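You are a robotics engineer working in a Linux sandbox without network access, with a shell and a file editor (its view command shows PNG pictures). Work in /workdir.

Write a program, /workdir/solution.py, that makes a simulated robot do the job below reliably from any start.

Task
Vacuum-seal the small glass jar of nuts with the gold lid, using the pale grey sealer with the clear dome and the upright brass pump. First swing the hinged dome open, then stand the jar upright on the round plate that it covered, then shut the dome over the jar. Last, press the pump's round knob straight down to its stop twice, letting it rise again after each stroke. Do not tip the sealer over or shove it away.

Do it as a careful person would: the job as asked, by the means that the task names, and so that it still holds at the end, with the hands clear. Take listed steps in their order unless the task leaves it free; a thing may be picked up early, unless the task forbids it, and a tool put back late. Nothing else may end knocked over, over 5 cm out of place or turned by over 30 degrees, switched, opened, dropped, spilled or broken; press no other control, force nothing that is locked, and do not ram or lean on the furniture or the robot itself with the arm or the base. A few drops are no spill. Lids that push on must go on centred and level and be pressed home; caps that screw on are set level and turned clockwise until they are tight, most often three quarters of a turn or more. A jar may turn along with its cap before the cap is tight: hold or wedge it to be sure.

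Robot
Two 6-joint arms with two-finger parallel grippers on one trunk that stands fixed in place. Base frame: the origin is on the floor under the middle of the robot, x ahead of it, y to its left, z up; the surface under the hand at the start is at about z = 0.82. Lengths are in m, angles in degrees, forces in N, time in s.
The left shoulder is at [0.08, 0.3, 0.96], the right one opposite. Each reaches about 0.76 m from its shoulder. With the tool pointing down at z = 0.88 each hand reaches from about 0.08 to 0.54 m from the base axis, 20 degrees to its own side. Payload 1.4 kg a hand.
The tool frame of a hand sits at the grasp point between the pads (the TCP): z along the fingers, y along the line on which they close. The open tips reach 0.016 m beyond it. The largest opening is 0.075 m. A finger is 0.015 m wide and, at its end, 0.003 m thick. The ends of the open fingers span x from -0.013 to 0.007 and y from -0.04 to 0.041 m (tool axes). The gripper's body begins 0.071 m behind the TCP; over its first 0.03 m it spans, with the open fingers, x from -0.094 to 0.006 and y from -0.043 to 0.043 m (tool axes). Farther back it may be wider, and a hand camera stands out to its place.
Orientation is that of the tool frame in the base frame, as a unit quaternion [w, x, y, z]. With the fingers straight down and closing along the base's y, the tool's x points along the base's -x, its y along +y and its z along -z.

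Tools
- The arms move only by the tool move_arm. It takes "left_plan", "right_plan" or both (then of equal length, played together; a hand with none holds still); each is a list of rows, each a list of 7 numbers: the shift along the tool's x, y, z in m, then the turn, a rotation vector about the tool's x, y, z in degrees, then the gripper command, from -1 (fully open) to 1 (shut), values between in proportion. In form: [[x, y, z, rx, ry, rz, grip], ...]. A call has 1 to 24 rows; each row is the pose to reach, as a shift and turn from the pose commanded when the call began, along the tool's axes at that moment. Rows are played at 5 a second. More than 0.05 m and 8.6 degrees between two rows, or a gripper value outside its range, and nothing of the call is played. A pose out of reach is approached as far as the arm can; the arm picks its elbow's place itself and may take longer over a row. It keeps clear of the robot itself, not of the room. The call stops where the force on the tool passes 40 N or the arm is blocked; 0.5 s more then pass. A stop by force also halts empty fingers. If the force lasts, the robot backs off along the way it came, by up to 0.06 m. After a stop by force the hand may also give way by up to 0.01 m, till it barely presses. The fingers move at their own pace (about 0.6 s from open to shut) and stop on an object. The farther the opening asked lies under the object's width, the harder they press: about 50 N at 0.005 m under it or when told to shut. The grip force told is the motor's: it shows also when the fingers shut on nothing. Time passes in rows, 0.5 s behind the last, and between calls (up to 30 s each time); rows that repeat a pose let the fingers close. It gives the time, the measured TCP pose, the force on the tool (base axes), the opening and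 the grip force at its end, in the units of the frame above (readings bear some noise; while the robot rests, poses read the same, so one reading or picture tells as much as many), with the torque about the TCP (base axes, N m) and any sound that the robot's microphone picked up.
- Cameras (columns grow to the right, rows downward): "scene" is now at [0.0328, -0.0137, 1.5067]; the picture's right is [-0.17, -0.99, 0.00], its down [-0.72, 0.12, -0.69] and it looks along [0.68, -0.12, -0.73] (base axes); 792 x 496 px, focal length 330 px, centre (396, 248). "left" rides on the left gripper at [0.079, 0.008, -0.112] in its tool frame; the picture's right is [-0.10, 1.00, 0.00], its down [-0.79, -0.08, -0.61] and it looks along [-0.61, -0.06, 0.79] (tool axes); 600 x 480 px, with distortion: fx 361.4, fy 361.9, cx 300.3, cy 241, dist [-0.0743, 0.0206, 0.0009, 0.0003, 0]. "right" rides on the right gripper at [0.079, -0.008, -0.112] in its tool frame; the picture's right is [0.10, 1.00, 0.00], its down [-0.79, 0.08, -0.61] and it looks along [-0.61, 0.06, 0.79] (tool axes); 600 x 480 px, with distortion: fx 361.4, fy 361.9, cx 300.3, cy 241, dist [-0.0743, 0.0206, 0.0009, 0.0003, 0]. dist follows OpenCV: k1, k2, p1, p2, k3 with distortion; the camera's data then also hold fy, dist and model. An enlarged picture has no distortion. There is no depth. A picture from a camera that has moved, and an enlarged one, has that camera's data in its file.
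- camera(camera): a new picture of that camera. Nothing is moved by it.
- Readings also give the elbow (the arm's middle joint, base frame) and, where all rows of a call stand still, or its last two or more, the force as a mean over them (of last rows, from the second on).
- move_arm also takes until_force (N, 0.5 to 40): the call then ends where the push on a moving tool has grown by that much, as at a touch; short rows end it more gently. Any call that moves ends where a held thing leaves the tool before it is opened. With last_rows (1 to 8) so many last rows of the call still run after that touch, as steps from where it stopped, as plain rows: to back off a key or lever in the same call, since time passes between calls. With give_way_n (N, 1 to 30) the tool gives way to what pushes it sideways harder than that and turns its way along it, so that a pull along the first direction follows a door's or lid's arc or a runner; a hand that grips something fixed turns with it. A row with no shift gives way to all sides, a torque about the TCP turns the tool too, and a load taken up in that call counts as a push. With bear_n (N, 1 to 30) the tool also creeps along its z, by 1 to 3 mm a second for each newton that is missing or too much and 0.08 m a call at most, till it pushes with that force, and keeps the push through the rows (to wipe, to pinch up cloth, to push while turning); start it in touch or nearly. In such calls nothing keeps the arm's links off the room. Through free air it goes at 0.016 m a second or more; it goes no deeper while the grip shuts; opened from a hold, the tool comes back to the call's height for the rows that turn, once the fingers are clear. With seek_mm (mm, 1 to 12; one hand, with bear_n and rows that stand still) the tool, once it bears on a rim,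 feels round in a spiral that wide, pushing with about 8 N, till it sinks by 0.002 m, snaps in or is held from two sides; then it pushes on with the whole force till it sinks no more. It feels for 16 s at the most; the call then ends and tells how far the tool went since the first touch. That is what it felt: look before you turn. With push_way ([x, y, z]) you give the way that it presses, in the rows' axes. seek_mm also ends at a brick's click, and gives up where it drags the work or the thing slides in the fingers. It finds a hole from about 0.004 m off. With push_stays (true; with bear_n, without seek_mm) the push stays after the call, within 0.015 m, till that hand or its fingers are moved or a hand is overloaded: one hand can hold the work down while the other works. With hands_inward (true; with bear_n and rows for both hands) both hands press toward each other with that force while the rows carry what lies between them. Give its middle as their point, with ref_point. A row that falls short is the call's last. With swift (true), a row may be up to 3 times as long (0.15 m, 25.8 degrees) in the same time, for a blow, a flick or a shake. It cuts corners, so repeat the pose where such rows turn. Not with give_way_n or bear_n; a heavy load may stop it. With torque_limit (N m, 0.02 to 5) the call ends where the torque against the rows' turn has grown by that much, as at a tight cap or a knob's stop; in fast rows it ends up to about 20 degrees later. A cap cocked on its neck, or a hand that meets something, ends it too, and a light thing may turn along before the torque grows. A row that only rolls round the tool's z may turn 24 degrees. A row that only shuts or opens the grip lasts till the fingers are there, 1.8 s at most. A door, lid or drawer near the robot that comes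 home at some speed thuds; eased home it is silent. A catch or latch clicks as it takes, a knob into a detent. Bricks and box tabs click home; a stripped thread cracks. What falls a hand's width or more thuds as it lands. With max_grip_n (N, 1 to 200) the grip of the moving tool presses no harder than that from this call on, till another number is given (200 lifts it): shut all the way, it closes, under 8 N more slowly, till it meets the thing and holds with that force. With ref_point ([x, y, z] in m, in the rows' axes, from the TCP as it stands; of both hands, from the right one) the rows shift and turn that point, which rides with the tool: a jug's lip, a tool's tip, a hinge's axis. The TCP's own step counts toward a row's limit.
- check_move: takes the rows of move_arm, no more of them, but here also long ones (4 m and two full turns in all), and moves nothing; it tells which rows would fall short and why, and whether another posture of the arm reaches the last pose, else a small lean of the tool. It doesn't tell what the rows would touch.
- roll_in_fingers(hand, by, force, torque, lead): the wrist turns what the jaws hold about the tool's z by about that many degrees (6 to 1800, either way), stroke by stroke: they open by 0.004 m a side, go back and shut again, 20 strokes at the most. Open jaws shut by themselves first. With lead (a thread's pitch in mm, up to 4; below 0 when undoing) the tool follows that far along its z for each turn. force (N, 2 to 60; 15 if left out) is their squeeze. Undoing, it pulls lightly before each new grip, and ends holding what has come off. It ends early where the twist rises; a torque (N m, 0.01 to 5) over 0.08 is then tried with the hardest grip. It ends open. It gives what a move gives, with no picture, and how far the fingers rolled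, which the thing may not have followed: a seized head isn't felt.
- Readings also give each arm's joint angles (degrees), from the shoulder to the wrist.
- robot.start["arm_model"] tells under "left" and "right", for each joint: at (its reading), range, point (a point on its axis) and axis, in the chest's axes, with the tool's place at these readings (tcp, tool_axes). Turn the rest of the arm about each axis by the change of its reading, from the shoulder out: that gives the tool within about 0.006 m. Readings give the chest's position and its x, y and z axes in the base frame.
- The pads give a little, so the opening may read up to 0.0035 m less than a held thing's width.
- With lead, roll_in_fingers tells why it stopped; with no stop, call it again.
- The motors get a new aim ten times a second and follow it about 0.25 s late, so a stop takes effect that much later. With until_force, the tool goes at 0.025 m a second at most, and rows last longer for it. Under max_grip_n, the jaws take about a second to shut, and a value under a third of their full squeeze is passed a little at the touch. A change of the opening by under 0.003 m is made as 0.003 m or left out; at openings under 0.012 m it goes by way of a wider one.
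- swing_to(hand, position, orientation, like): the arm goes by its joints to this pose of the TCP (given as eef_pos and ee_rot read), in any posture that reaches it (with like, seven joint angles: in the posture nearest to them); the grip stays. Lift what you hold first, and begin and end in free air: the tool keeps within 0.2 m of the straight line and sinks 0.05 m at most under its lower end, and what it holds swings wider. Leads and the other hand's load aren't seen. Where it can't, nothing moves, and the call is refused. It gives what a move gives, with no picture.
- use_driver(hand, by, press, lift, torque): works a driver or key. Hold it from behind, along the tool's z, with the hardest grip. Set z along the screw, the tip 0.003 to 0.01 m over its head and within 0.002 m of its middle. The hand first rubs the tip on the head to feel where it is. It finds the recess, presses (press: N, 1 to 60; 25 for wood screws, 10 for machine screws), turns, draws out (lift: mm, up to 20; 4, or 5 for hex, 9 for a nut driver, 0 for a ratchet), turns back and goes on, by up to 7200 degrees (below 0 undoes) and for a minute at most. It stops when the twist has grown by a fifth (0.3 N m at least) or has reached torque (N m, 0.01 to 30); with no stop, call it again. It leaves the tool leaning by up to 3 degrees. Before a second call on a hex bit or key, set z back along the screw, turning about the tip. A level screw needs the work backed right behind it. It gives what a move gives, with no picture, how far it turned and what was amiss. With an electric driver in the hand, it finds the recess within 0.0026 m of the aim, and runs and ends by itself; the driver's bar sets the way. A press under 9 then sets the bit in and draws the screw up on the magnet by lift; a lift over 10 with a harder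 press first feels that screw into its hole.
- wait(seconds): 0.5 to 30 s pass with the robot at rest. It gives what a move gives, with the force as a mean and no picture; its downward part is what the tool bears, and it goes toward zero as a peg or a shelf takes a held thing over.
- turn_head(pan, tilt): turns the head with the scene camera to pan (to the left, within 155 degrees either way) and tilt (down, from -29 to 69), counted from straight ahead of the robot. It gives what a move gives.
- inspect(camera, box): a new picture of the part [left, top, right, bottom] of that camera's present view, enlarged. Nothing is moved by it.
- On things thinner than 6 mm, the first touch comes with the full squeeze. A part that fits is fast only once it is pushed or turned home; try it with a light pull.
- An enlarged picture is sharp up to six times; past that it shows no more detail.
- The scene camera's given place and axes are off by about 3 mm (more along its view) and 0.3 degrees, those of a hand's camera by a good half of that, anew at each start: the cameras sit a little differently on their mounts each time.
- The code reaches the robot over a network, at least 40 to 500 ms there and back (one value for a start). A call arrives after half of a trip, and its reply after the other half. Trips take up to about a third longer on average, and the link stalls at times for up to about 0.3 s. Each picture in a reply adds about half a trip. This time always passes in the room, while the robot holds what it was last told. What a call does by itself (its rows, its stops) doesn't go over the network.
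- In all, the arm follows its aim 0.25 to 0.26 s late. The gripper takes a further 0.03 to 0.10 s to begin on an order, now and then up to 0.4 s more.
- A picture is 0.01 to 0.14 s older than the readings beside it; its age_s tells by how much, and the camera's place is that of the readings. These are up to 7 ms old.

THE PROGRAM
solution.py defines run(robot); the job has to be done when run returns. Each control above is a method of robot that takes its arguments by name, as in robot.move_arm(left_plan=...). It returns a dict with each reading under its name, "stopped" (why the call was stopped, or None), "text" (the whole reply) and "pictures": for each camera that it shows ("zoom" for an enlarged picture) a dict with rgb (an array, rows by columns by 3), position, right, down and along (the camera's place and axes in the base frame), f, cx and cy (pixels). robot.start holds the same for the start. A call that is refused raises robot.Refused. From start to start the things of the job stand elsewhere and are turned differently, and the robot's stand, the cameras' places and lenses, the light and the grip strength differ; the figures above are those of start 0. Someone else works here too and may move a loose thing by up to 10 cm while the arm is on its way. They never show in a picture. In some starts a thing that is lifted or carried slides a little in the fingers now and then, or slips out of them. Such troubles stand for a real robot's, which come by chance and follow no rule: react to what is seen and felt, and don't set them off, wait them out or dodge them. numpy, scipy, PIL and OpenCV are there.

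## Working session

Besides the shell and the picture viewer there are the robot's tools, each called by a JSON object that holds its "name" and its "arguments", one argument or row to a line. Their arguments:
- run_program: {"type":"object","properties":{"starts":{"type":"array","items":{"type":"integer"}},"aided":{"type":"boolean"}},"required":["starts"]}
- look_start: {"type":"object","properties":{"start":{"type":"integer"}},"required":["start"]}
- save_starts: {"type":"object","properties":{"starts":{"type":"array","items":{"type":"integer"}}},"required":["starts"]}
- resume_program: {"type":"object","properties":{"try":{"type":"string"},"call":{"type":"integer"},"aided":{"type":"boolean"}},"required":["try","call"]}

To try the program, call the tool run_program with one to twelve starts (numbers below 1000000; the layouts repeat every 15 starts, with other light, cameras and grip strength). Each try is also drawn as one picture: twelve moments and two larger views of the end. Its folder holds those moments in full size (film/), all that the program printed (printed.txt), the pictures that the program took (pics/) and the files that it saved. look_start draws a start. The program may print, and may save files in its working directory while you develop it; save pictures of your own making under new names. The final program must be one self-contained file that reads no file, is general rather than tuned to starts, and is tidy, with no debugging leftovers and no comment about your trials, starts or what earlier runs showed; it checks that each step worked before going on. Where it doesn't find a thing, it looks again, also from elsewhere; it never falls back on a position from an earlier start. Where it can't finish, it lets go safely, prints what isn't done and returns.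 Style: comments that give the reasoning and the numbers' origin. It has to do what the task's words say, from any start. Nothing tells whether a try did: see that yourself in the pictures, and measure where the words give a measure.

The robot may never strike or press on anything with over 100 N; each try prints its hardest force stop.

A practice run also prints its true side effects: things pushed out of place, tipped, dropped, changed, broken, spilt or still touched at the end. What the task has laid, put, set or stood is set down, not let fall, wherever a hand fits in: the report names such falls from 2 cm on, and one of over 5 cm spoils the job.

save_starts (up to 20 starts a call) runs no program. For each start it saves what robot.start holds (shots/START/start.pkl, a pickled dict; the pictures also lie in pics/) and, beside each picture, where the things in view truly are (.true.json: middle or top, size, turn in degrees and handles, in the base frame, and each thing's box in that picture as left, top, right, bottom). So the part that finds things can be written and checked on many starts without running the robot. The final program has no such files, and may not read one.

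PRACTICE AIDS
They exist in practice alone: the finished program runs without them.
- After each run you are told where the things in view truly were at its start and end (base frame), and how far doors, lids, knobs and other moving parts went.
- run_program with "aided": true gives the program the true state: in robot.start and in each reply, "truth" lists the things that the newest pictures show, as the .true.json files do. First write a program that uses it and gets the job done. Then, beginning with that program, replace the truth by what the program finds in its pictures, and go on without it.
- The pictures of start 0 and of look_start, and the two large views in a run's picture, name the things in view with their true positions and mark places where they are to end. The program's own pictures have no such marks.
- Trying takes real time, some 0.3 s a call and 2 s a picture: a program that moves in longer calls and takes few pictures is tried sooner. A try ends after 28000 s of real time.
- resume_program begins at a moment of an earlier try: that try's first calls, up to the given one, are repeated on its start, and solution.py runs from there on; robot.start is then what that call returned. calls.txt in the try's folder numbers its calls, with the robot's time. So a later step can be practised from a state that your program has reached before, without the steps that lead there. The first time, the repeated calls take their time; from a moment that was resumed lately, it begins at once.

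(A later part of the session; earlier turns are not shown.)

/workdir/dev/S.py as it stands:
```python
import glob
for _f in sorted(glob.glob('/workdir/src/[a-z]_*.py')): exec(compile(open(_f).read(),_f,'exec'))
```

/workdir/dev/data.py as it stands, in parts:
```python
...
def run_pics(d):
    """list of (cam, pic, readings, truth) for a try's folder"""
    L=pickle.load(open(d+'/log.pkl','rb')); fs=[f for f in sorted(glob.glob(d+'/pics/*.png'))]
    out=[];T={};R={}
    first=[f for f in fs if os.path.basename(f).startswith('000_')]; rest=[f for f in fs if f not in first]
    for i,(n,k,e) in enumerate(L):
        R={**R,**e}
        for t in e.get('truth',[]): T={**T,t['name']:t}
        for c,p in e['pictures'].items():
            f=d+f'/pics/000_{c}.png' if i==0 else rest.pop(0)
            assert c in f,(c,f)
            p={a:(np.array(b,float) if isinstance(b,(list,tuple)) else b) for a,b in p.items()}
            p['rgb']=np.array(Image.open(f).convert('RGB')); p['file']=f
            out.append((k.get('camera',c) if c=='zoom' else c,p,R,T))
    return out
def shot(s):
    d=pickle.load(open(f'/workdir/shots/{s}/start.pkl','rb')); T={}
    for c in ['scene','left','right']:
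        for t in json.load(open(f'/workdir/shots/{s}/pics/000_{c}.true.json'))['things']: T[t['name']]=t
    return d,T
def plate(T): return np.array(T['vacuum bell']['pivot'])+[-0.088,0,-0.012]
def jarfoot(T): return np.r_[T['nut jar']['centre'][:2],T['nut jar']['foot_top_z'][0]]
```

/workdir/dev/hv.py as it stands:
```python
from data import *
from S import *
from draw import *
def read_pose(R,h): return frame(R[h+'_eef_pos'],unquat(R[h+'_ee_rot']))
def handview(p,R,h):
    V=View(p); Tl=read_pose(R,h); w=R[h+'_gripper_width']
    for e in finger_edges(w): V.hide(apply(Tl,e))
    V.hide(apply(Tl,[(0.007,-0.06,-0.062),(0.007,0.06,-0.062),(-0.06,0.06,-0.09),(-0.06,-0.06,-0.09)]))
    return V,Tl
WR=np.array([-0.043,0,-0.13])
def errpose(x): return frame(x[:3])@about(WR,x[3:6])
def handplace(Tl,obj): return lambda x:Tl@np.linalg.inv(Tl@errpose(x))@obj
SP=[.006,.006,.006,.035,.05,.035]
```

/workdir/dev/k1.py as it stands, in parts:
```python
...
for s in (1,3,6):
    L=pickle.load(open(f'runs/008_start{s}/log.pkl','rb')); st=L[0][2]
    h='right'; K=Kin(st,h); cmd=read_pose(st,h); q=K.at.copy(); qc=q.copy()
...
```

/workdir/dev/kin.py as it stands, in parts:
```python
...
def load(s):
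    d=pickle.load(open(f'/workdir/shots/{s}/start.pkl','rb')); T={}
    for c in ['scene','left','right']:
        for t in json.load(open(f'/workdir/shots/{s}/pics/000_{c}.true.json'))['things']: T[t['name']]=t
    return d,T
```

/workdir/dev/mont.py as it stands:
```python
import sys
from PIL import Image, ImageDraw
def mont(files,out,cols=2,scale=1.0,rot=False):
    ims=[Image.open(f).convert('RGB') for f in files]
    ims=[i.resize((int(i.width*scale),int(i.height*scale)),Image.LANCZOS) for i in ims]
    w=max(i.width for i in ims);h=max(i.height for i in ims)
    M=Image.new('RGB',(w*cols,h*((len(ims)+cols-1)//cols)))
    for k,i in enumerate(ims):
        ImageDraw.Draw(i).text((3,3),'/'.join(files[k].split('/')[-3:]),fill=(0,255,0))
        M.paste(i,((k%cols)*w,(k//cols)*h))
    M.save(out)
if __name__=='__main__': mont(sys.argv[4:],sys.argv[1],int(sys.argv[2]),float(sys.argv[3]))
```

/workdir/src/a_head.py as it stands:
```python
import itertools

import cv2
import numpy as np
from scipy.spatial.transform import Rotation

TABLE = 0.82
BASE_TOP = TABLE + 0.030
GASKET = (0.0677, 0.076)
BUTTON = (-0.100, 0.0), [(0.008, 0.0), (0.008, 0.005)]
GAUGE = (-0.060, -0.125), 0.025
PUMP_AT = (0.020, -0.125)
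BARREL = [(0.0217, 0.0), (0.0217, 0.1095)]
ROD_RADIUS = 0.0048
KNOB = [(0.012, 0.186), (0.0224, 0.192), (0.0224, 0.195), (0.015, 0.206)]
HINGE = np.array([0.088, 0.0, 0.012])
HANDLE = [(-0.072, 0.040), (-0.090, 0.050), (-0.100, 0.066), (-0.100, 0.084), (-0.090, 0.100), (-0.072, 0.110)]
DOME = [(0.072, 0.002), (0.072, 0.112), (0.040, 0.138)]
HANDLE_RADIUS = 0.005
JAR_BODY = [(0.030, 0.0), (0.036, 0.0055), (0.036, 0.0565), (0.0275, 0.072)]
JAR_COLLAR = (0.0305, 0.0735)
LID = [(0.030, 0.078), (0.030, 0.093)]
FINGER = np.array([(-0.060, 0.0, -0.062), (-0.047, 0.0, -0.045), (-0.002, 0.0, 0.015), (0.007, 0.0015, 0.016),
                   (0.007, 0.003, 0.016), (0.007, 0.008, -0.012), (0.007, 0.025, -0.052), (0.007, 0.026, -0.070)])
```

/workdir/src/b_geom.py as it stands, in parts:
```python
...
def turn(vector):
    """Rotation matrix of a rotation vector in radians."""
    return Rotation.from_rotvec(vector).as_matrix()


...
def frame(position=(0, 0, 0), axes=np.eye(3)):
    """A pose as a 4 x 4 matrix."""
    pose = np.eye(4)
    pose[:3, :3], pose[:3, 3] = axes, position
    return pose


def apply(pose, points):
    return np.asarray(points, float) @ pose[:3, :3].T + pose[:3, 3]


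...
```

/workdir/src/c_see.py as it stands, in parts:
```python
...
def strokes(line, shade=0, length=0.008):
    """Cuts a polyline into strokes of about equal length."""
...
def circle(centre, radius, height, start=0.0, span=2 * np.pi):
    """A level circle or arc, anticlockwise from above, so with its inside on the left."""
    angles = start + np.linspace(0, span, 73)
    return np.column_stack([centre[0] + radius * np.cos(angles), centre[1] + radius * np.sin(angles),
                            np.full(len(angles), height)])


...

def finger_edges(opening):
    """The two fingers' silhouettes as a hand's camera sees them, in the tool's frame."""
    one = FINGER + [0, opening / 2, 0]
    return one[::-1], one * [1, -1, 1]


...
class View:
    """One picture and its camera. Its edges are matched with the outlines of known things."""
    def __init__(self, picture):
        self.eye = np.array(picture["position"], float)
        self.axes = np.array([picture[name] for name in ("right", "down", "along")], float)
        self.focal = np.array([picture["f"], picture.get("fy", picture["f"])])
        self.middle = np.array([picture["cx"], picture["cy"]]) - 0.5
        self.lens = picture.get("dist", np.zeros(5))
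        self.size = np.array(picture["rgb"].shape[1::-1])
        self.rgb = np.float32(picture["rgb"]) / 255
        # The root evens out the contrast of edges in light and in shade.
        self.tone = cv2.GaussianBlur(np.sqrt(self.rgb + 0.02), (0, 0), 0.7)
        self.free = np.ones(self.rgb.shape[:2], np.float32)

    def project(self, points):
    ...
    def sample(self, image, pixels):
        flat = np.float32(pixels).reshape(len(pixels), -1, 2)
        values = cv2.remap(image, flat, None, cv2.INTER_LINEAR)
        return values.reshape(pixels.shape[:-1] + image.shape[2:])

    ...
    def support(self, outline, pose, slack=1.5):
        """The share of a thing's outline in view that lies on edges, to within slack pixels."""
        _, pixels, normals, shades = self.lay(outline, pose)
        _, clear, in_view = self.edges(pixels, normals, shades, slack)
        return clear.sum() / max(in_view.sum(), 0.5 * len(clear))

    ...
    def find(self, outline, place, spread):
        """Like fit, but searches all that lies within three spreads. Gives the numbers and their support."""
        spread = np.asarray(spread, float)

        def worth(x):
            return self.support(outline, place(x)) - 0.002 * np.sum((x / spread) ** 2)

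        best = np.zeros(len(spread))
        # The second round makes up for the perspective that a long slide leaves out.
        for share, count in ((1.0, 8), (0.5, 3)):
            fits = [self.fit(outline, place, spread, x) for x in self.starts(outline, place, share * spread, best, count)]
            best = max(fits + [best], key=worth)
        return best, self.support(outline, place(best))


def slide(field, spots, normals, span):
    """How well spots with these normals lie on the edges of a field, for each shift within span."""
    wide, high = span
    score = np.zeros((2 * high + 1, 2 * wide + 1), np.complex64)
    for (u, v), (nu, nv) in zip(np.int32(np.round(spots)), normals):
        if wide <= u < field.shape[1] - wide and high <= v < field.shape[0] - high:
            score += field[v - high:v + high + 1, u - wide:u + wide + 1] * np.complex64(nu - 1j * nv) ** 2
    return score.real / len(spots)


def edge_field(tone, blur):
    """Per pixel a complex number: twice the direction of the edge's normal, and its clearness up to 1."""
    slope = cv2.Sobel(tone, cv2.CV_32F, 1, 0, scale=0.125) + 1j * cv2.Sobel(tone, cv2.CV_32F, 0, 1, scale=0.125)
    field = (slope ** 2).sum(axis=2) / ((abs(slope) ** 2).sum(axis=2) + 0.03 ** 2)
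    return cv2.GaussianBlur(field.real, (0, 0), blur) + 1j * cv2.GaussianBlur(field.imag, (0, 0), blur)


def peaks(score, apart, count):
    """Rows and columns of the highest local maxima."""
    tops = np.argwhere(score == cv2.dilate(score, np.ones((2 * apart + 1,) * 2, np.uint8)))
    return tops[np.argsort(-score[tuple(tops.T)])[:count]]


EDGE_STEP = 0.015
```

{"name": "run_program", "arguments": {
  "starts": [1],
  "aided": true
}}

```text
start 1: the program ran to its end; ended at 48 s after 42 calls; force stops 0; side effects: none; picture: runs/009_start1/film.png
truly, at the start (base frame, m): vacuum bell middle [0.657, -0.07, 0.925], turned to -0.0 degrees (shut 0.0, open 88.0); nut jar middle [0.478, 0.122, 0.864], turned -77.0 degrees; vacuum bell plate top [0.661, -0.07, 0.85], turned -90.0 degrees; vacuum pump middle [0.681, -0.195, 1.026], slid to -0.0 (shut 0.0, open 0.065); candle mould middle [0.48, 0.3, 0.865], turned 90.0 degrees; crown cap middle [0.459, -0.32, 0.823], turned 90.0 degrees; crown cap middle [0.469, -0.365, 0.823], turned 90.0 degrees; beeswax cake middle [0.47, 0.395, 0.831], turned 90.0 degrees; crown cap middle [0.468, -0.41, 0.823], turned 90.0 degrees; crown cap middle [0.467, -0.455, 0.823], turned 90.0 degrees; uncapped cider bottle middle [0.58, -0.335, 0.915], turned -90.0 degrees; beeswax cake middle [0.47, 0.47, 0.831], turned 90.0 degrees; nut jar lid middle [0.478, 0.122, 0.905], turned -77.0 degrees; uncapped cider bottle middle [0.58, -0.41, 0.915], turned -90.0 degrees; press bench crown cap drawer middle [0.548, 0.393, 0.688], slid to 0.0 (shut 0.0, open 0.344); vent button middle [0.561, -0.07, 0.852], slid to -0.0 (shut 0.0, open 0.003)
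truly, at the end (base frame, m): vacuum bell middle [0.657, -0.07, 0.925], turned to -0.0 degrees (shut 0.0, open 88.0); nut jar middle [0.478, 0.122, 0.864], turned -77.0 degrees; vacuum pump middle [0.681, -0.195, 1.026], slid to -0.0 (shut 0.0, open 0.065); nut jar lid middle [0.478, 0.122, 0.905], turned -77.0 degrees; vent button middle [0.561, -0.07, 0.852], slid to -0.0 (shut 0.0, open 0.003); candle mould middle [0.48, 0.3, 0.865], turned 90.0 degrees; beeswax cake middle [0.47, 0.395, 0.831], turned 90.0 degrees; beeswax cake middle [0.47, 0.47, 0.831], turned 90.0 degrees; jar vacuum bell middle [0.651, -0.11, 0.89], turned -90.0 degrees; wax tap middle [0.687, 0.362, 1.003], turned to 0.0 degrees (shut 0.0, open 90.0); press bench candle drawer middle [0.548, -0.083, 0.688], slid to 0.0 (shut 0.0, open 0.344); wax melter lid middle [0.792, 0.38, 1.067], turned to -0.0 degrees (shut 0.0, open 96.0)
truly, parts that move: vacuum bell turns from 0 (shut) to 88 (open) degrees: -0 at the start, -0 to -0 on the way, -0 at the end; vacuum pump slides from 0 (shut) to 65 (open) mm: -0 at the start, -0 to -0 on the way, -0 at the end; press bench crown cap drawer slides from 0 (shut) to 344 (open) mm: 0 at the start, 0 to 0 on the way, 0 at the end; vent button slides from 0 (shut) to 3 (open) mm: -0 at the start, -0 to -0 on the way, -0 at the end; press bench candle drawer slides from 0 (shut) to 344 (open) mm: 0 at the start, 0 to 0 on the way, 0 at the end; wax tap turns from 0 (shut) to 90 (open) degrees: 0 at the start, 0 to 0 on the way, 0 at the end; wax melter lid turns from 0 (shut) to 96 (open) degrees: -0 at the start, -0 to -0 on the way, -0 at the end
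9 -0.49]
wait [-3.2  0.7  0.1] [-0.27  0.68 -0.82  0.07 -0.69 -0.48]
wait [-3.1  0.8  0.2] [-0.28  0.67 -0.77  0.04 -0.7  -0.48]
lat   1.5 [-2.8  2.5  0.3] [-0.26  0.65 -0.77  0.12 -0.52 -0.37]
lat     3 [-2.8  2.5  0.3] [-0.04  0.65 -0.77  0.13 -0.36 -0.24]
lat   4.5 [-2.6  4.1 -0.4] [-0.02  0.51 -0.67  0.03 -0.22 -0.05]
lat     6 [-2.8  4.7 -0.3] [ 0.15  0.58 -0.75  0.06  0.06  0.11]
lat   7.5 [-2.6  6.4 -0.3] [ 0.13  0.53 -0.69  0.05  0.04  0.1 ]
lat     6 [-2.6  5.9 -0.3] [-0.02  0.53 -0.68  0.05 -0.07 -0.  ]
lat   4.5 [-2.1  5.2 -0.1] [-0.12  0.41 -0.48 -0.03 -0.15 -0.07]
lat     3 [-2.3  4.1 -0.1] [-0.24  0.44 -0.51 -0.06 -0.38 -0.19]
lat   1.5 [-2.3  3.5 -0.1] [-0.36  0.42 -0.48 -0.06 -0.47 -0.27]
lat     0 [-2.3  1.9 -0.1] [-0.33  0.53 -0.71  0.19 -0.39 -0.27]
lat  -1.5 [-2.2  1.   0.1] [-0.41  0.52 -0.65  0.14 -0.45 -0.33]
lat    -3 [-2.3 -0.8  0. ] [-0.37  0.54 -0.7   0.17 -0.42 -0.3 ]
lat  -4.5 [-2.3 -2.3  0. ] [-0.37  0.56 -0.72  0.18 -0.42 -0.3 ]
lat    -3 [-2.3 -1.9  0.1] [-0.21  0.53 -0.67  0.15 -0.3  -0.2 ]
lat  -1.5 [-2.4 -1.5  0.2] [-0.05  0.56 -0.68  0.13 -0.18 -0.1 ]
lat     0 [-2.2  0.1  0.3] [ 0.01  0.47 -0.51  0.    0.11  0.11]
lat     0 [-2.2  0.1  0.3] [ 0.01  0.47 -0.51  0.    0.11  0.11]
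z   1.5 [-1.8 -0.4  1.1] [ 0.07  0.48 -0.76  0.35  0.07  0.07]
z     3 [-1.2  0.3  3. ] [-0.02  0.57 -0.96  0.73  0.03  0.04]
z   4.5 [-1.  -0.2  5.9] [ 0.03  0.61 -0.77  0.65  0.06  0.14]
z     6 [-1.3  0.1  6. ] [ 0.01  0.59 -0.98  0.74  0.06  0.06]
z   7.5 [-1.5 -0.3  6.4] [ 0.06  0.68 -1.34  1.02  0.1   0.09]
z     6 [-1.4 -0.8  6.4] [ 0.12  0.63 -0.95  0.69  0.1   0.04]
z   4.5 [-1.4 -0.6  6.3] [ 0.1   0.59 -0.58  0.36  0.08  0.03]
z     3 [-1.3 -0.6  5.8] [ 0.1   0.53 -0.28  0.11  0.08  0.03]
z   1.5 [-1.6 -0.1  4.6] [ 0.03  0.58 -0.25  0.03  0.07  0.08]
z     0 [-1.6  0.4  2.7] [-0.03  0.53 -0.22 -0.05  0.07  0.02]
z  -1.5 [-1.6  0.5  1.8] [-0.04  0.5  -0.05 -0.2   0.06  0.02]
z    -3 [-1.1  0.1 -0.5] [ 0.02  0.42 -0.13 -0.04  0.11  0.06]
z  -4.5 [-1.1  0.4 -2.5] [-0.02  0.43 -0.26  0.08  0.08  0.03]
z    -3 [-1.1  0.3 -2.6] [-0.01  0.45 -0.64  0.45  0.09  0.04]
z  -1.5 [-1.1  0.1 -2.1] [ 0.01  0.47 -0.9   0.68  0.1   0.05]
z     0 [-0.7  0.1  0.2] [ 0.01  0.45 -0.75  0.65  0.06  0.06]
z     0 [-0.7  0.1  0.3] [ 0.01  0.45 -0.72  0.63  0.06  0.06]
fwd    20 [18.5 -0.5  1.3] [ 0.06  0.73 -0.99  0.73  0.01  0.02]
fwd    40 [38.8 -0.   3.9] [ 0.02  0.75 -0.59  0.47  0.11  0.11]
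fwd    60 [59.  -0.8  3.3] [ 0.12  0.79 -0.86  0.69  0.18  0.17]
```

```bash
cd /workdir; python3 - <<'E'
import re
s=open('src/c_see.py').read()
s=s.replace("\n\nEDGE_STEP = 0.015\n","")
s=s.replace('''        return best, self.support(outline, place(best))

''','''        return best, self.support(outline, place(best))

    def rims(self, radii, height, count):
        """The likeliest middles of level rims over the bench, each with its clearness from 0 to 1.
        The picture is redrawn as a map at the rims' height, where they are true circles."""
        cell = 0.002
        ys, xs = np.meshgrid(np.arange(*BENCH_Y, cell), np.arange(*BENCH_X, cell), indexing="ij")
        plan = np.stack([xs, ys, np.full_like(xs, height)], axis=-1)
        field = edge_field(self.sample(self.tone, self.project(plan)), 0.8)
        ways = circle((0, 0), 1, 0)[:-1, :2]
        span = np.array(xs.shape[::-1]) // 2
        spots = np.vstack([2 * span + ways * radius / cell for radius in radii])
        score = slide(np.pad(field, ((span[1], span[1] + 2), (span[0], span[0] + 2))), spots, np.tile(ways, (len(radii), 1)), span)
        return [(plan[v, u], score[v, u]) for v, u in peaks(score[:len(xs), :len(xs[0])], 10, count)]

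''')
open('src/c_see.py','w').write(s)
s=open('src/a_head.py').read()
s=s.replace("DOME = [(0.072, 0.002), (0.072, 0.112), (0.040, 0.138)]","DOME = [(0.0715, 0.002), (0.0715, 0.113), (0.039, 0.138)]")
s+="EDGE_STEP = 0.015\nBENCH_X, BENCH_Y = (0.20, 0.85), (-0.55, 0.55)\n"
open('src/a_head.py','w').write(s)
E
cat > dev/v7.py <<'E'
import sys,time; sys.path.insert(0,'dev')
from hv import *
def cases():
    for s in (1,3,4,6,11,14):
        P=run_pics(f'runs/008_start{s}'); yield f'r{s}',P[3][1],P[3][3]
    for s in range(15):
        d,T=shot(s); yield f's{s}',d['pictures']['scene'],T
for n,p,T in cases():
    V=View(p); t=time.time()
    a=V.rims(GASKET,BASE_TOP,3); b=V.rims([0.030],TABLE+0.093,5); t=time.time()-t
    mould=[t['centre'] for k,t in T.items() if 'mould' in k][0]
    f=lambda c,tr:'*' if np.linalg.norm(c[:2]-tr[:2])<0.012 else 'M' if np.linalg.norm(c[:2]-mould[:2])<0.012 else ' '
    print(n,' '.join(f'{s:.2f}{f(c,plate(T))}' for c,s in a),'|',' '.join(f'{s:.2f}{f(c,jarfoot(T))}({V.find(jar_outline,lambda x:frame([c[0]+x[0],c[1]+x[1],TABLE]),[.003,.003])[1]:.2f})' for c,s in b),f'{t:.2f}')
E
python3 dev/v7.py
```

```text
r1 0.86* 0.28  0.24  | 0.78 (0.66) 0.64*(0.91) 0.43 (0.59) 0.42 (0.62) 0.40 (0.64) 0.09
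r3 0.79* 0.24  0.23  | 0.92*(0.93) 0.68 (0.60) 0.67 (0.61) 0.64 (0.63) 0.48 (0.59) 0.06
r4 0.82* 0.27  0.24  | 0.80 (0.69) 0.73 (0.69) 0.73*(0.91) 0.52 (0.57) 0.51 (0.53) 0.06
r6 0.77* 0.27  0.25  | 0.86*(0.83) 0.75 (0.70) 0.73 (0.61) 0.62 (0.55) 0.48 (0.58) 0.06
r11 0.81* 0.27M 0.22  | 0.93*(0.81) 0.72 (0.71) 0.52 (0.62) 0.47 (0.65) 0.43 (0.64) 0.06
r14 0.77* 0.32  0.26  | 0.92*(0.87) 0.74 (0.61) 0.52 (0.67) 0.48 (0.67) 0.45 (0.71) 0.06
s0 0.72* 0.28  0.26  | 0.89*(0.92) 0.69 (0.66) 0.68 (0.70) 0.50 (0.61) 0.38 (0.62) 0.06
s1 0.86* 0.29  0.28  | 0.74 (0.65) 0.63*(0.91) 0.43 (0.69) 0.42 (0.72) 0.39 (0.38) 0.06
s2 0.81* 0.25  0.25  | 0.65*(0.88) 0.56 (0.73) 0.54 (0.62) 0.43 (0.50) 0.39 (0.33) 0.06
s3 0.77* 0.23  0.22  | 0.91*(0.92) 0.67 (0.61) 0.53 (0.75) 0.42 (0.66) 0.41 (0.60) 0.06
s4 0.82* 0.24  0.24  | 0.78 (0.71) 0.74*(0.90) 0.74 (0.74) 0.53 (0.61) 0.46 (0.57) 0.06
s5 0.78* 0.27  0.22  | 0.82 (0.73) 0.73*(0.87) 0.47 (0.87) 0.45 (0.67) 0.43 (0.59) 0.06
s6 0.78* 0.30  0.26  | 0.85*(0.84) 0.72 (0.66) 0.55 (0.75) 0.42 (0.65) 0.40 (0.75) 0.06
s7 0.74* 0.26  0.26  | 0.84*(0.85) 0.77 (0.63) 0.51 (0.60) 0.48 (0.68) 0.43 (0.64) 0.06
s8 0.80* 0.29  0.27  | 0.75 (0.69) 0.71 (0.71) 0.67*(0.93) 0.60 (0.67) 0.44 (0.69) 0.06
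s9 0.83* 0.30  0.25  | 0.87*(0.95) 0.79 (0.65) 0.56 (0.63) 0.53 (0.57) 0.38 (0.59) 0.06
s10 0.80* 0.24  0.24  | 0.84*(0.94) 0.48 (0.61) 0.44 (0.60) 0.43 (0.65) 0.42 (0.51) 0.06
s11 0.82* 0.25  0.25  | 0.79 (0.67) 0.60*(0.84) 0.55 (0.59) 0.45 (0.54) 0.44 (0.61) 0.06
s12 0.81* 0.29  0.27  | 0.70 (0.63) 0.64 (0.55) 0.52*(0.76) 0.42 (0.72) 0.41 (0.67) 0.06
s13 0.67* 0.28  0.23  | 0.92*(0.89) 0.76 (0.65) 0.67 (0.74) 0.51 (0.57) 0.48 (0.70) 0.06
s14 0.78* 0.26  0.25  | 0.92*(0.83) 0.74 (0.74) 0.40 (0.76) 0.39 (0.46) 0.38 (0.60) 0.06
```

```bash
cd /workdir; cat > dev/v8.py <<'E'
import sys,time; sys.path.insert(0,'dev')
from hv import *
def cases():
    for s in (1,3,4,6,11,14):
        P=run_pics(f'runs/008_start{s}'); yield f'r{s}',P[3][1],P[3][3]
for n,p,T in cases():
    V=View(p)
    mould=[t['centre'] for k,t in T.items() if 'mould' in k][0]
    f=lambda c,tr:'*' if np.linalg.norm(c[:2]-tr[:2])<0.012 else 'M' if np.linalg.norm(c[:2]-mould[:2])<0.012 else f'({c[0]:.2f},{c[1]:.2f})'
    for r in (0.022,0.024,0.026):
        b=V.rims([r],TABLE+0.09,5)
        print(n,r,' '.join(f'{s:.2f}{f(c,jarfoot(T))}' for c,s in b))
E
python3 dev/v8.py; ls runs/007_start0/pics runs/006_start0/pics; cat runs/007_start0/printed.txt | cut -c1-420
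```

```text
r1 0.022 0.89M 0.53(0.54,-0.31) 0.50(0.63,-0.18) 0.49(0.43,0.35) 0.48(0.70,-0.34)
r1 0.024 0.91M 0.62(0.71,-0.34) 0.55(0.54,-0.31) 0.53(0.43,0.35) 0.49(0.54,-0.37)
r1 0.026 0.81M 0.80(0.71,-0.34) 0.57(0.43,0.35) 0.53(0.54,-0.31) 0.48(0.54,-0.37)
r3 0.022 0.78(0.66,-0.27) 0.74M 0.71(0.39,-0.19) 0.65(0.48,-0.36) 0.48(0.65,-0.39)
r3 0.024 0.74M 0.70(0.66,-0.27) 0.59(0.65,-0.38) 0.59(0.48,-0.36) 0.53(0.39,-0.19)
r3 0.026 0.71(0.37,0.31) 0.71(0.65,-0.38) 0.68M 0.56(0.48,-0.35) 0.54(0.66,-0.27)
r4 0.022 0.83(0.74,-0.26) 0.81M 0.67(0.44,-0.18) 0.51(0.61,-0.21) 0.50(0.61,-0.33)
r4 0.024 0.89M 0.76(0.74,-0.26) 0.62(0.61,-0.34) 0.58(0.61,-0.21) 0.48(0.33,0.35)
r4 0.026 0.81M 0.78(0.61,-0.34) 0.62(0.33,0.42) 0.58(0.74,-0.26) 0.49(0.33,0.34)
r6 0.022 0.81M 0.71(0.72,-0.32) 0.64(0.44,-0.22) 0.59(0.60,-0.26) 0.57(0.48,-0.35)
r6 0.024 0.78M 0.64(0.65,-0.38) 0.63(0.72,-0.32) 0.56(0.60,-0.26) 0.53(0.37,0.31)
r6 0.026 0.75(0.65,-0.38) 0.73(0.38,0.31) 0.66M 0.51(0.72,-0.31) 0.51*
r11 0.022 0.89M 0.68(0.46,-0.13) 0.59(0.52,-0.33) 0.55(0.52,-0.26) 0.48(0.69,-0.29)
r11 0.024 0.83M 0.63(0.69,-0.29) 0.57(0.52,-0.33) 0.55(0.52,-0.26) 0.48(0.42,0.21)
r11 0.026 0.74(0.69,-0.29) 0.71M 0.56* 0.51(0.52,-0.26) 0.50(0.53,-0.32)
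r14 0.022 0.76M 0.74(0.79,-0.38) 0.68(0.48,-0.26) 0.59(0.57,-0.35) 0.48(0.57,-0.42)
r14 0.024 0.71(0.79,-0.38) 0.66M 0.59(0.57,-0.35) 0.59(0.46,0.31) 0.51(0.48,-0.26)
r14 0.026 0.72(0.46,0.31) 0.64M 0.59(0.79,-0.38) 0.55* 0.54(0.57,-0.36)
runs/006_start0/pics:
115_right.json
115_right.png
117_scene.json
117_scene.png
121_right.json
121_right.png
123_right.json
123_right.png
126_right.json
126_right.png
128_right.json
128_right.png
130_right.json
130_right.png
133_right.json
133_right.png
135_right.json
135_right.png
137_right.json
137_right.png
139_right.json
139_right.png
141_right.json
141_right.png
144_right.json
144_right.png
146_right.json
146_right.png

runs/007_start0/pics:
116_right.json
116_right.png
117_scene.json
117_scene.png
120_right.json
120_right.png
124_right.json
124_right.png
127_right.json
127_right.png
128_scene.json
128_scene.png
129_zoom.json
129_zoom.png
131_right.json
131_right.png
134_right.json
134_right.png
136_right.json
136_right.png
139_scene.json
139_scene.png
140_zoom.json
140_zoom.png
#3  t=133.9 p=[ 0.6133 -0.142   1.0787] ypr=[15.9  7.6  0.2] err=[-1.3  0.6  6.9] [ 0.3 -0.3  0. ] F=[-0.1, 0.1, 2.1] T=[0.0, 0.07, -0.05] w=0.006 g=0.0 dome=-0.0 pump=-0.0 stop=None []
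#4    later t=133.9 p=[ 0.6133 -0.142   1.0787] ypr=[15.9  7.6  0.2] err=[-1.3  0.6  6.9] [ 0.3 -0.3  0. ] F=[-0.1, 0.1, 2.1] T=[0.0, 0.07, -0.05] w=0.006 g=0.0 dome=-0.0 pump=-0.0 stop=None ['taken']
#5 holdtest t=139.9 p=[ 0.6117 -0.1427  1.0471] ypr=[15.8 10.2  0.1] err=[24.3  7.6 83.1] [  4.2 -14.5  -0. ] F=[-4.1, -0.5, 5.4] T=[0.02, -0.1, 0.0] w=0.006 g=0.2 dome=-0.0 pump=0.0157 stop=None []
#6 holdtest t=141.3 p=[ 0.6143 -0.14    1.0744] ypr=[16.   9.8  0.2] err=[ -0.3   2.6 -17.4] [-0.3  1.8  0.1] F=[-3.6, -1.4, -2.5] T=[0.09, -0.09, 0.01] w=0.006 g=0.0 dome=-0.0 pump=-0.0 stop=None []
#7    later t=141.3 p=[ 0.6143 -0.14    1.0744] ypr=[16.   9.8  0.2] err=[ -0.3   2.6 -17.4] [-0.3  1.8  0.1] F=[-3.6, -1.4, -2.5] T=[0.09, -0.09, 0.01] w=0.006 g=0.0 dome=-0.0 pump=-0.0 stop=None ['taken']
#9  t=145.0 p=[ 0.613  -0.1422  1.079 ] ypr=[15.9  7.7  0.2] err=[-1.6  0.4  7.2] [ 0.3 -0.3  0. ] F=[0.6, 0.5, 2.1] T=[0.02, 0.07, 0.0] w=0.006 g=0.2 dome=-0.0 pump=-0.0 stop=None []
#10    later t=145.0 p=[ 0.613  -0.1422  1.079 ] ypr=[15.9  7.7  0.2] err=[-1.6  0.4  7.2] [ 0.3 -0.3  0. ] F=[0.6, 0.5, 2.1] T=[0.02, 0.07, 0.0] w=0.006 g=0.2 dome=-0.0 pump=-0.0 stop=None ['taken']
#13 bear t=150.2 p=[ 0.6216 -0.1393  1.0641] ypr=[15.9 -3.3  0.2] err=[ 7.   3.3 -7.7] [  3.3 -10.8   0.1] F=[-3.4, -1.0, 6.6] T=[-0.04, 0.31, 0.02] w=0.006 g=0.1 dome=-0.0 pump=0.0 stop=None []
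#14    later t=150.2 p=[ 0.6216 -0.1393  1.0641] ypr=[15.9 -3.3  0.2] err=[ 7.   3.3 -7.7] [  3.3 -10.8   0.1] F=[-3.4, -1.0, 6.6] T=[-0.04, 0.31, 0.02] w=0.006 g=0.1 dome=-0.0 pump=0.0 stop=None ['taken']
#15 bear t=154.9 p=[ 0.6259 -0.138   1.0754] ypr=[ 15.9 -17.8   0.1] err=[11.3  4.6  3.6] [  7.1 -24.8   0. ] F=[-1.7, 0.2, 3.4] T=[-0.03, 0.25, 0.05] w=0.006 g=1.1 dome=-0.0 pump=-0.0 stop=stopped in row 16 (right hand): the arm was blocked (hand on something outside); the commanded pose is now the measured one ['stops so far: 1', 'stopped in row 16 (right hand): the arm was blocked (hand on something outside); the 
#16    later t=154.9 p=[ 0.6259 -0.138   1.0754] ypr=[ 15.9 -17.8   0.1] err=[11.3  4.6  3.6] [  7.1 -24.8   0. ] F=[-1.7, 0.2, 3.4] T=[-0.03, 0.25, 0.05] w=0.006 g=1.1 dome=-0.0 pump=-0.0 stop=None ['taken']
#18    later t=157.0 p=[ 0.6259 -0.138   1.0756] ypr=[ 15.9 -17.8   0.1] err=[11.3  4.6  3.8] [  7.1 -24.8   0. ] F=[-1.8, -0.1, 3.0] T=[0.03, 0.04, -0.05] w=0.006 g=0.1 dome=-0.0 pump=-0.0 stop=None ['taken']
#20  t=161.2 p=[ 0.2818 -0.3013  1.1464] ypr=[-0.3 29.7  0.1] err=[ 1.8 -1.3 -3.6] [ 0.1 -0.3 -0.4] F=[1.2, -1.1, -1.9] T=[0.0, -0.14, -0.05] w=0.006 g=0.0 dome=-0.0 pump=-0.0 stop=None ['stops so far: 1']
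```

```bash
cd /workdir; python3 dev/mont.py tmp/m1.png 2 1.0 runs/007_start0/pics/129_zoom.png runs/007_start0/pics/140_zoom.png runs/008_start1/pics/006_zoom.png runs/008_start1/pics/007_zoom.png; cat runs/007_start0/pics/129_zoom.json
```

```text
{"position": [0.031, -0.0002, 1.5021], "right": [-0.0026, -1.0, 0.0], "down": [-0.7662, 0.002, -0.6426], "along": [0.6426, -0.0017, -0.7662], "f": 2595.6, "cx": -52.8, "cy": 126.0, "age_s": 0.041}
```

View /workdir/tmp/m1.png

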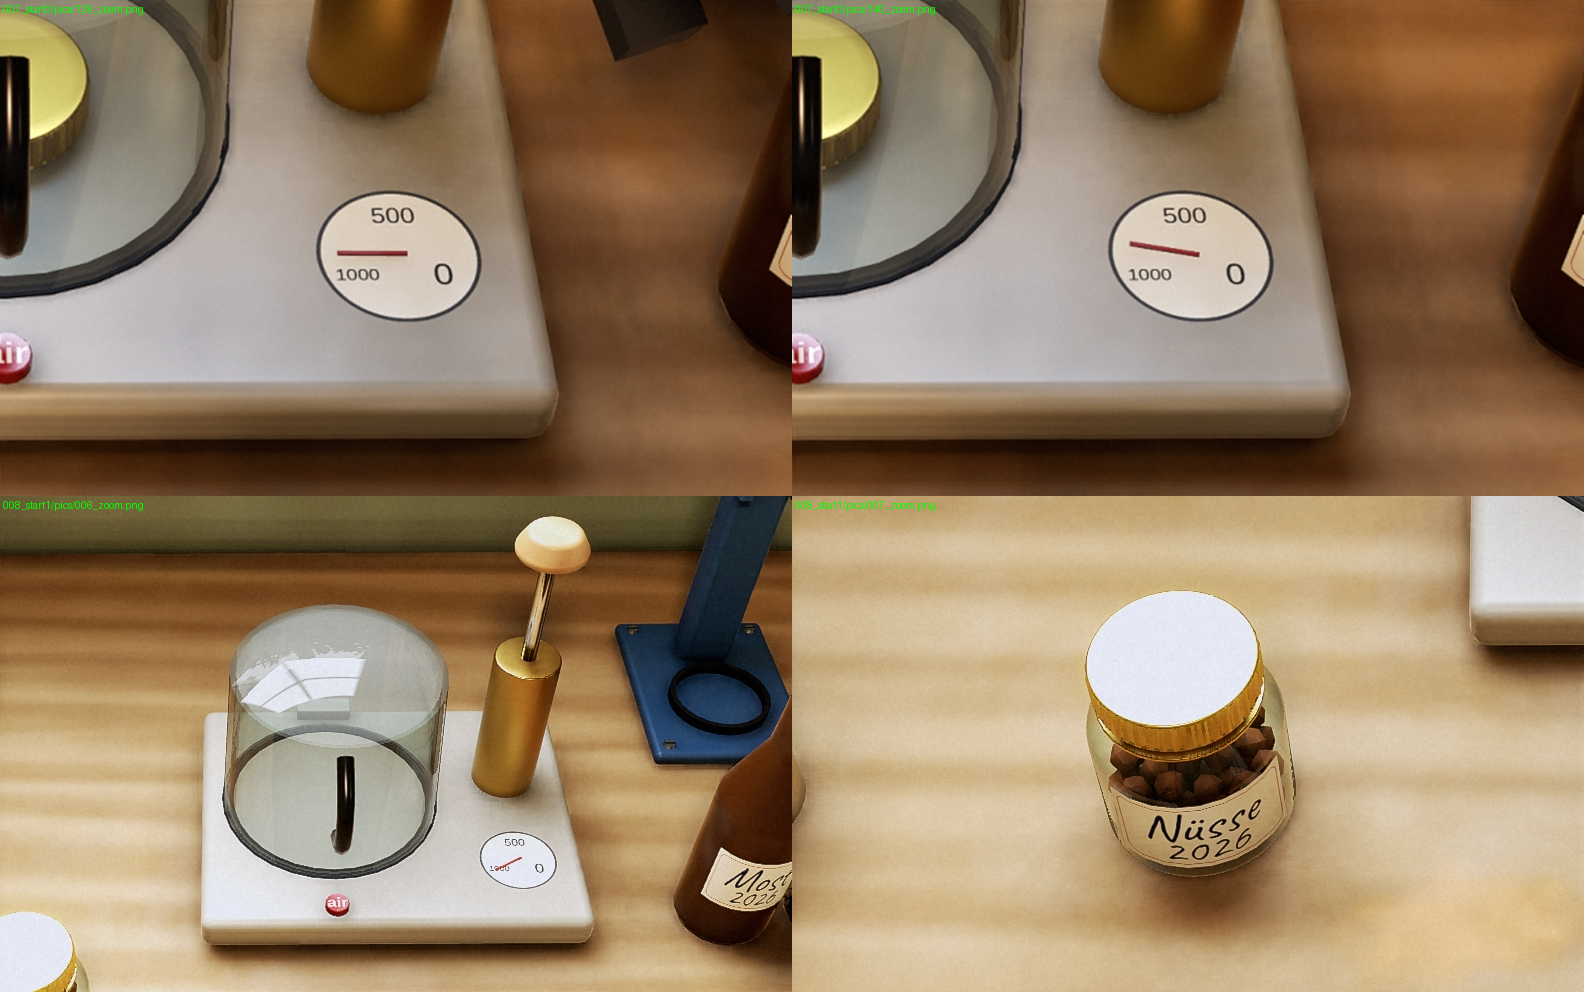

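```bash
cd /workdir; python3 - <<'E'
s=open('src/c_see.py').read()
s=s.replace('''        self.focal = np.array(''','''        self.pose = frame(self.eye, self.axes.T)
        self.focal = np.array(''')
s=s.replace('''def finger_edges(opening):
    """The two fingers' silhouettes as a hand's camera sees them, in the tool's frame."""
    one = FINGER + [0, opening / 2, 0]
    return one[::-1], one * [1, -1, 1]
''','''def gauge_outline(eye):
    return strokes(circle(*GAUGE, 0.001), length=0.005)


def finger_edges(opening):
    """The two fingers' silhouettes as a hand's camera sees them, in the tool's frame."""
    one = FINGER + [0, opening / 2, 0]
    return one, one * [1, -1, 1]


def finger_outline(opening):
    """The fingers' edges near their tips, where nothing else of the gripper lies behind them."""
    lines = [np.vstack([0.7 * edge[1] + 0.3 * edge[2], edge[2:7]]) for edge in finger_edges(opening)]
    return np.vstack([strokes(line[i:i + 2], length=0.005) for line in lines for i in range(len(line) - 1)])
''')
s=s.replace('''

def slide(field''','''
    def needle(self, sealer):
        """How far the gauge's needle has turned from its rest, in degrees; None if it isn't seen."""
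        x, support = self.find(gauge_outline, lambda x: sealer @ frame((*x, 0)), [0.002, 0.002])
        spots = np.stack(np.meshgrid(*[np.linspace(-0.02, 0.02, 161)] * 2), axis=-1)
        dial = np.dstack([spots + GAUGE[0] + x, np.full(spots.shape[:2], 0.002)])
        red, green, _ = np.moveaxis(self.sample(self.rgb, self.project(apply(sealer, dial))), -1, 0)
        redness = (red - green) / (red + green + 0.1) * (np.linalg.norm(spots, axis=-1) < 0.02)
        redness -= np.median(redness)
        if support < SEEN or redness.max() < 0.08:
            return None
        needle = spots[redness > 0.5 * redness.max()]
        way = np.linalg.eigh(np.cov(needle.T))[1][:, 1]
        way *= np.sign(way @ needle.mean(axis=0))
        return (NEEDLE_REST - np.degrees(np.arctan2(way[1], way[0])) + 60) % 360 - 60


def slide(field''')
open('src/c_see.py','w').write(s)
s=open('src/a_head.py').read()
s+='''NEEDLE_REST = 120
SEEN = 0.5
'''
open('src/a_head.py','w').write(s)
E
cat > dev/v9.py <<'E'
import sys,time; sys.path.insert(0,'dev')
from hv import *
def ld(f):
    p=json.load(open(f+'.json')); p['rgb']=np.array(Image.open(f+'.png').convert('RGB')); return View(p)
for f in ('runs/007_start0/pics/129_zoom','runs/007_start0/pics/140_zoom'):
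    print(ld(f).needle(frame([.586,-.02,.85])))
for s in (1,3,4,6,11,14):
    P=run_pics(f'runs/008_start{s}'); T=P[3][3]; W=View(P[3][1]); Z=View(P[4][1])
    m,c=W.rims(GASKET,BASE_TOP,1)[0]; t=time.time()
    ys=np.arange(0,360,3); sc=np.array([W.support(sealer_outline,frame(m,turn(up(np.radians(a)))),1.5) for a in ys])
    o=np.argsort(-sc)[:8]; print(s,ys[o],sc[o].round(2),round(time.time()-t,2))
    g=frame(m,turn(up(np.radians(ys[o[0]])))); place=lambda x:g@frame(x[:3],turn(up(x[3])))
    x,sup=Z.find(sealer_outline,place,[.004,.004,.002,.04]); S_=place(x)
    print('   ',(S_[:3,3]-plate(T))*1000,np.degrees(np.arctan2(S_[1,0],S_[0,0])),sup,Z.needle(S_))
    ZJ=View(P[5][1]); j=jarfoot(T)
    print('    jar',ZJ.find(jar_outline,lambda x:frame(j+x),[.004,.004,.001]),'false:',[round(Z.find(jar_outline,lambda x:frame(np.r_[c[:2],TABLE]+x),[.004,.004,.001])[1],2) for c,_ in W.rims([.03],.913,8) if (abs(Z.project(c)-Z.size/2)<Z.size/2-40).all()])
E
python3 dev/v9.py
```

```text
30.375302842883286
41.75214162302183
1 [  0   3 357 354   6 267 222 294] [0.96 0.86 0.82 0.7  0.7  0.68 0.67 0.66] 0.18
    [5.3177 2.4727 3.9442] 0.3897962412061889 0.9501836166769115 -0.5832952290055857
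    jar (array([0.0048, 0.0016, 0.0008]), np.float64(0.8761287102332482)) false: [np.float64(0.49), np.float64(0.39)]
3 [  0 357   3 222   6  15 219  18] [0.95 0.78 0.72 0.66 0.66 0.65 0.65 0.65] 0.18
    [-7.1853  2.3432  5.1421] 0.05700428672351391 0.9203636863014915 -0.16070679807231159
    jar (array([-0.0037,  0.0035,  0.0005]), np.float64(0.8298452817476712)) false: [np.float64(0.29), np.float64(0.29)]
4 [  0   3 357 327   9 342 339 330] [0.96 0.82 0.81 0.68 0.67 0.67 0.66 0.66] 0.18
    [ 1.1728 -2.1434  1.462 ] 0.2237502259391366 0.9284209434432212 -0.2236365701615739
    jar (array([ 0.0013, -0.0026, -0.0001]), np.float64(0.7755533365102915)) false: [np.float64(0.49), np.float64(0.37), np.float64(0.32)]
6 [  0 357   3 288 285 117   6 339] [0.93 0.82 0.71 0.69 0.68 0.67 0.66 0.66] 0.19
    [-2.7242  4.9447 -1.0336] -0.013367439836250305 0.9172982109917535 -0.2551601342168368
    jar (array([-0.0032,  0.0044, -0.0007]), np.float64(0.8177387530987079)) false: [np.float64(0.31), np.float64(0.47), np.float64(0.37), np.float64(0.38)]
11 [  0   3 357   6 225 228 294  15] [0.95 0.86 0.8  0.71 0.7  0.7  0.69 0.66] 0.18
    [-3.0943  3.9891 -4.1252] 0.33747503156413095 0.9246641987501972 -0.013095314805084968
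    jar (array([-0.0065,  0.0015, -0.0009]), np.float64(0.8720858647273138)) false: [np.float64(0.55), np.float64(0.26), np.float64(0.39), np.float64(0.41), np.float64(0.36)]
14 [  0   3 357 267 345 285  15   6] [0.97 0.85 0.81 0.73 0.73 0.71 0.7  0.7 ] 0.19
    [-7.1804  2.3654 -1.6782] 0.18418882326853617 0.937038673362151 -0.09258985270523112
    jar (array([-0.0075,  0.0018, -0.0008]), np.float64(0.8197527665358323)) false: [np.float64(0.33), np.float64(0.41), np.float64(0.45), np.float64(0.43), np.float64(0.29)]
```

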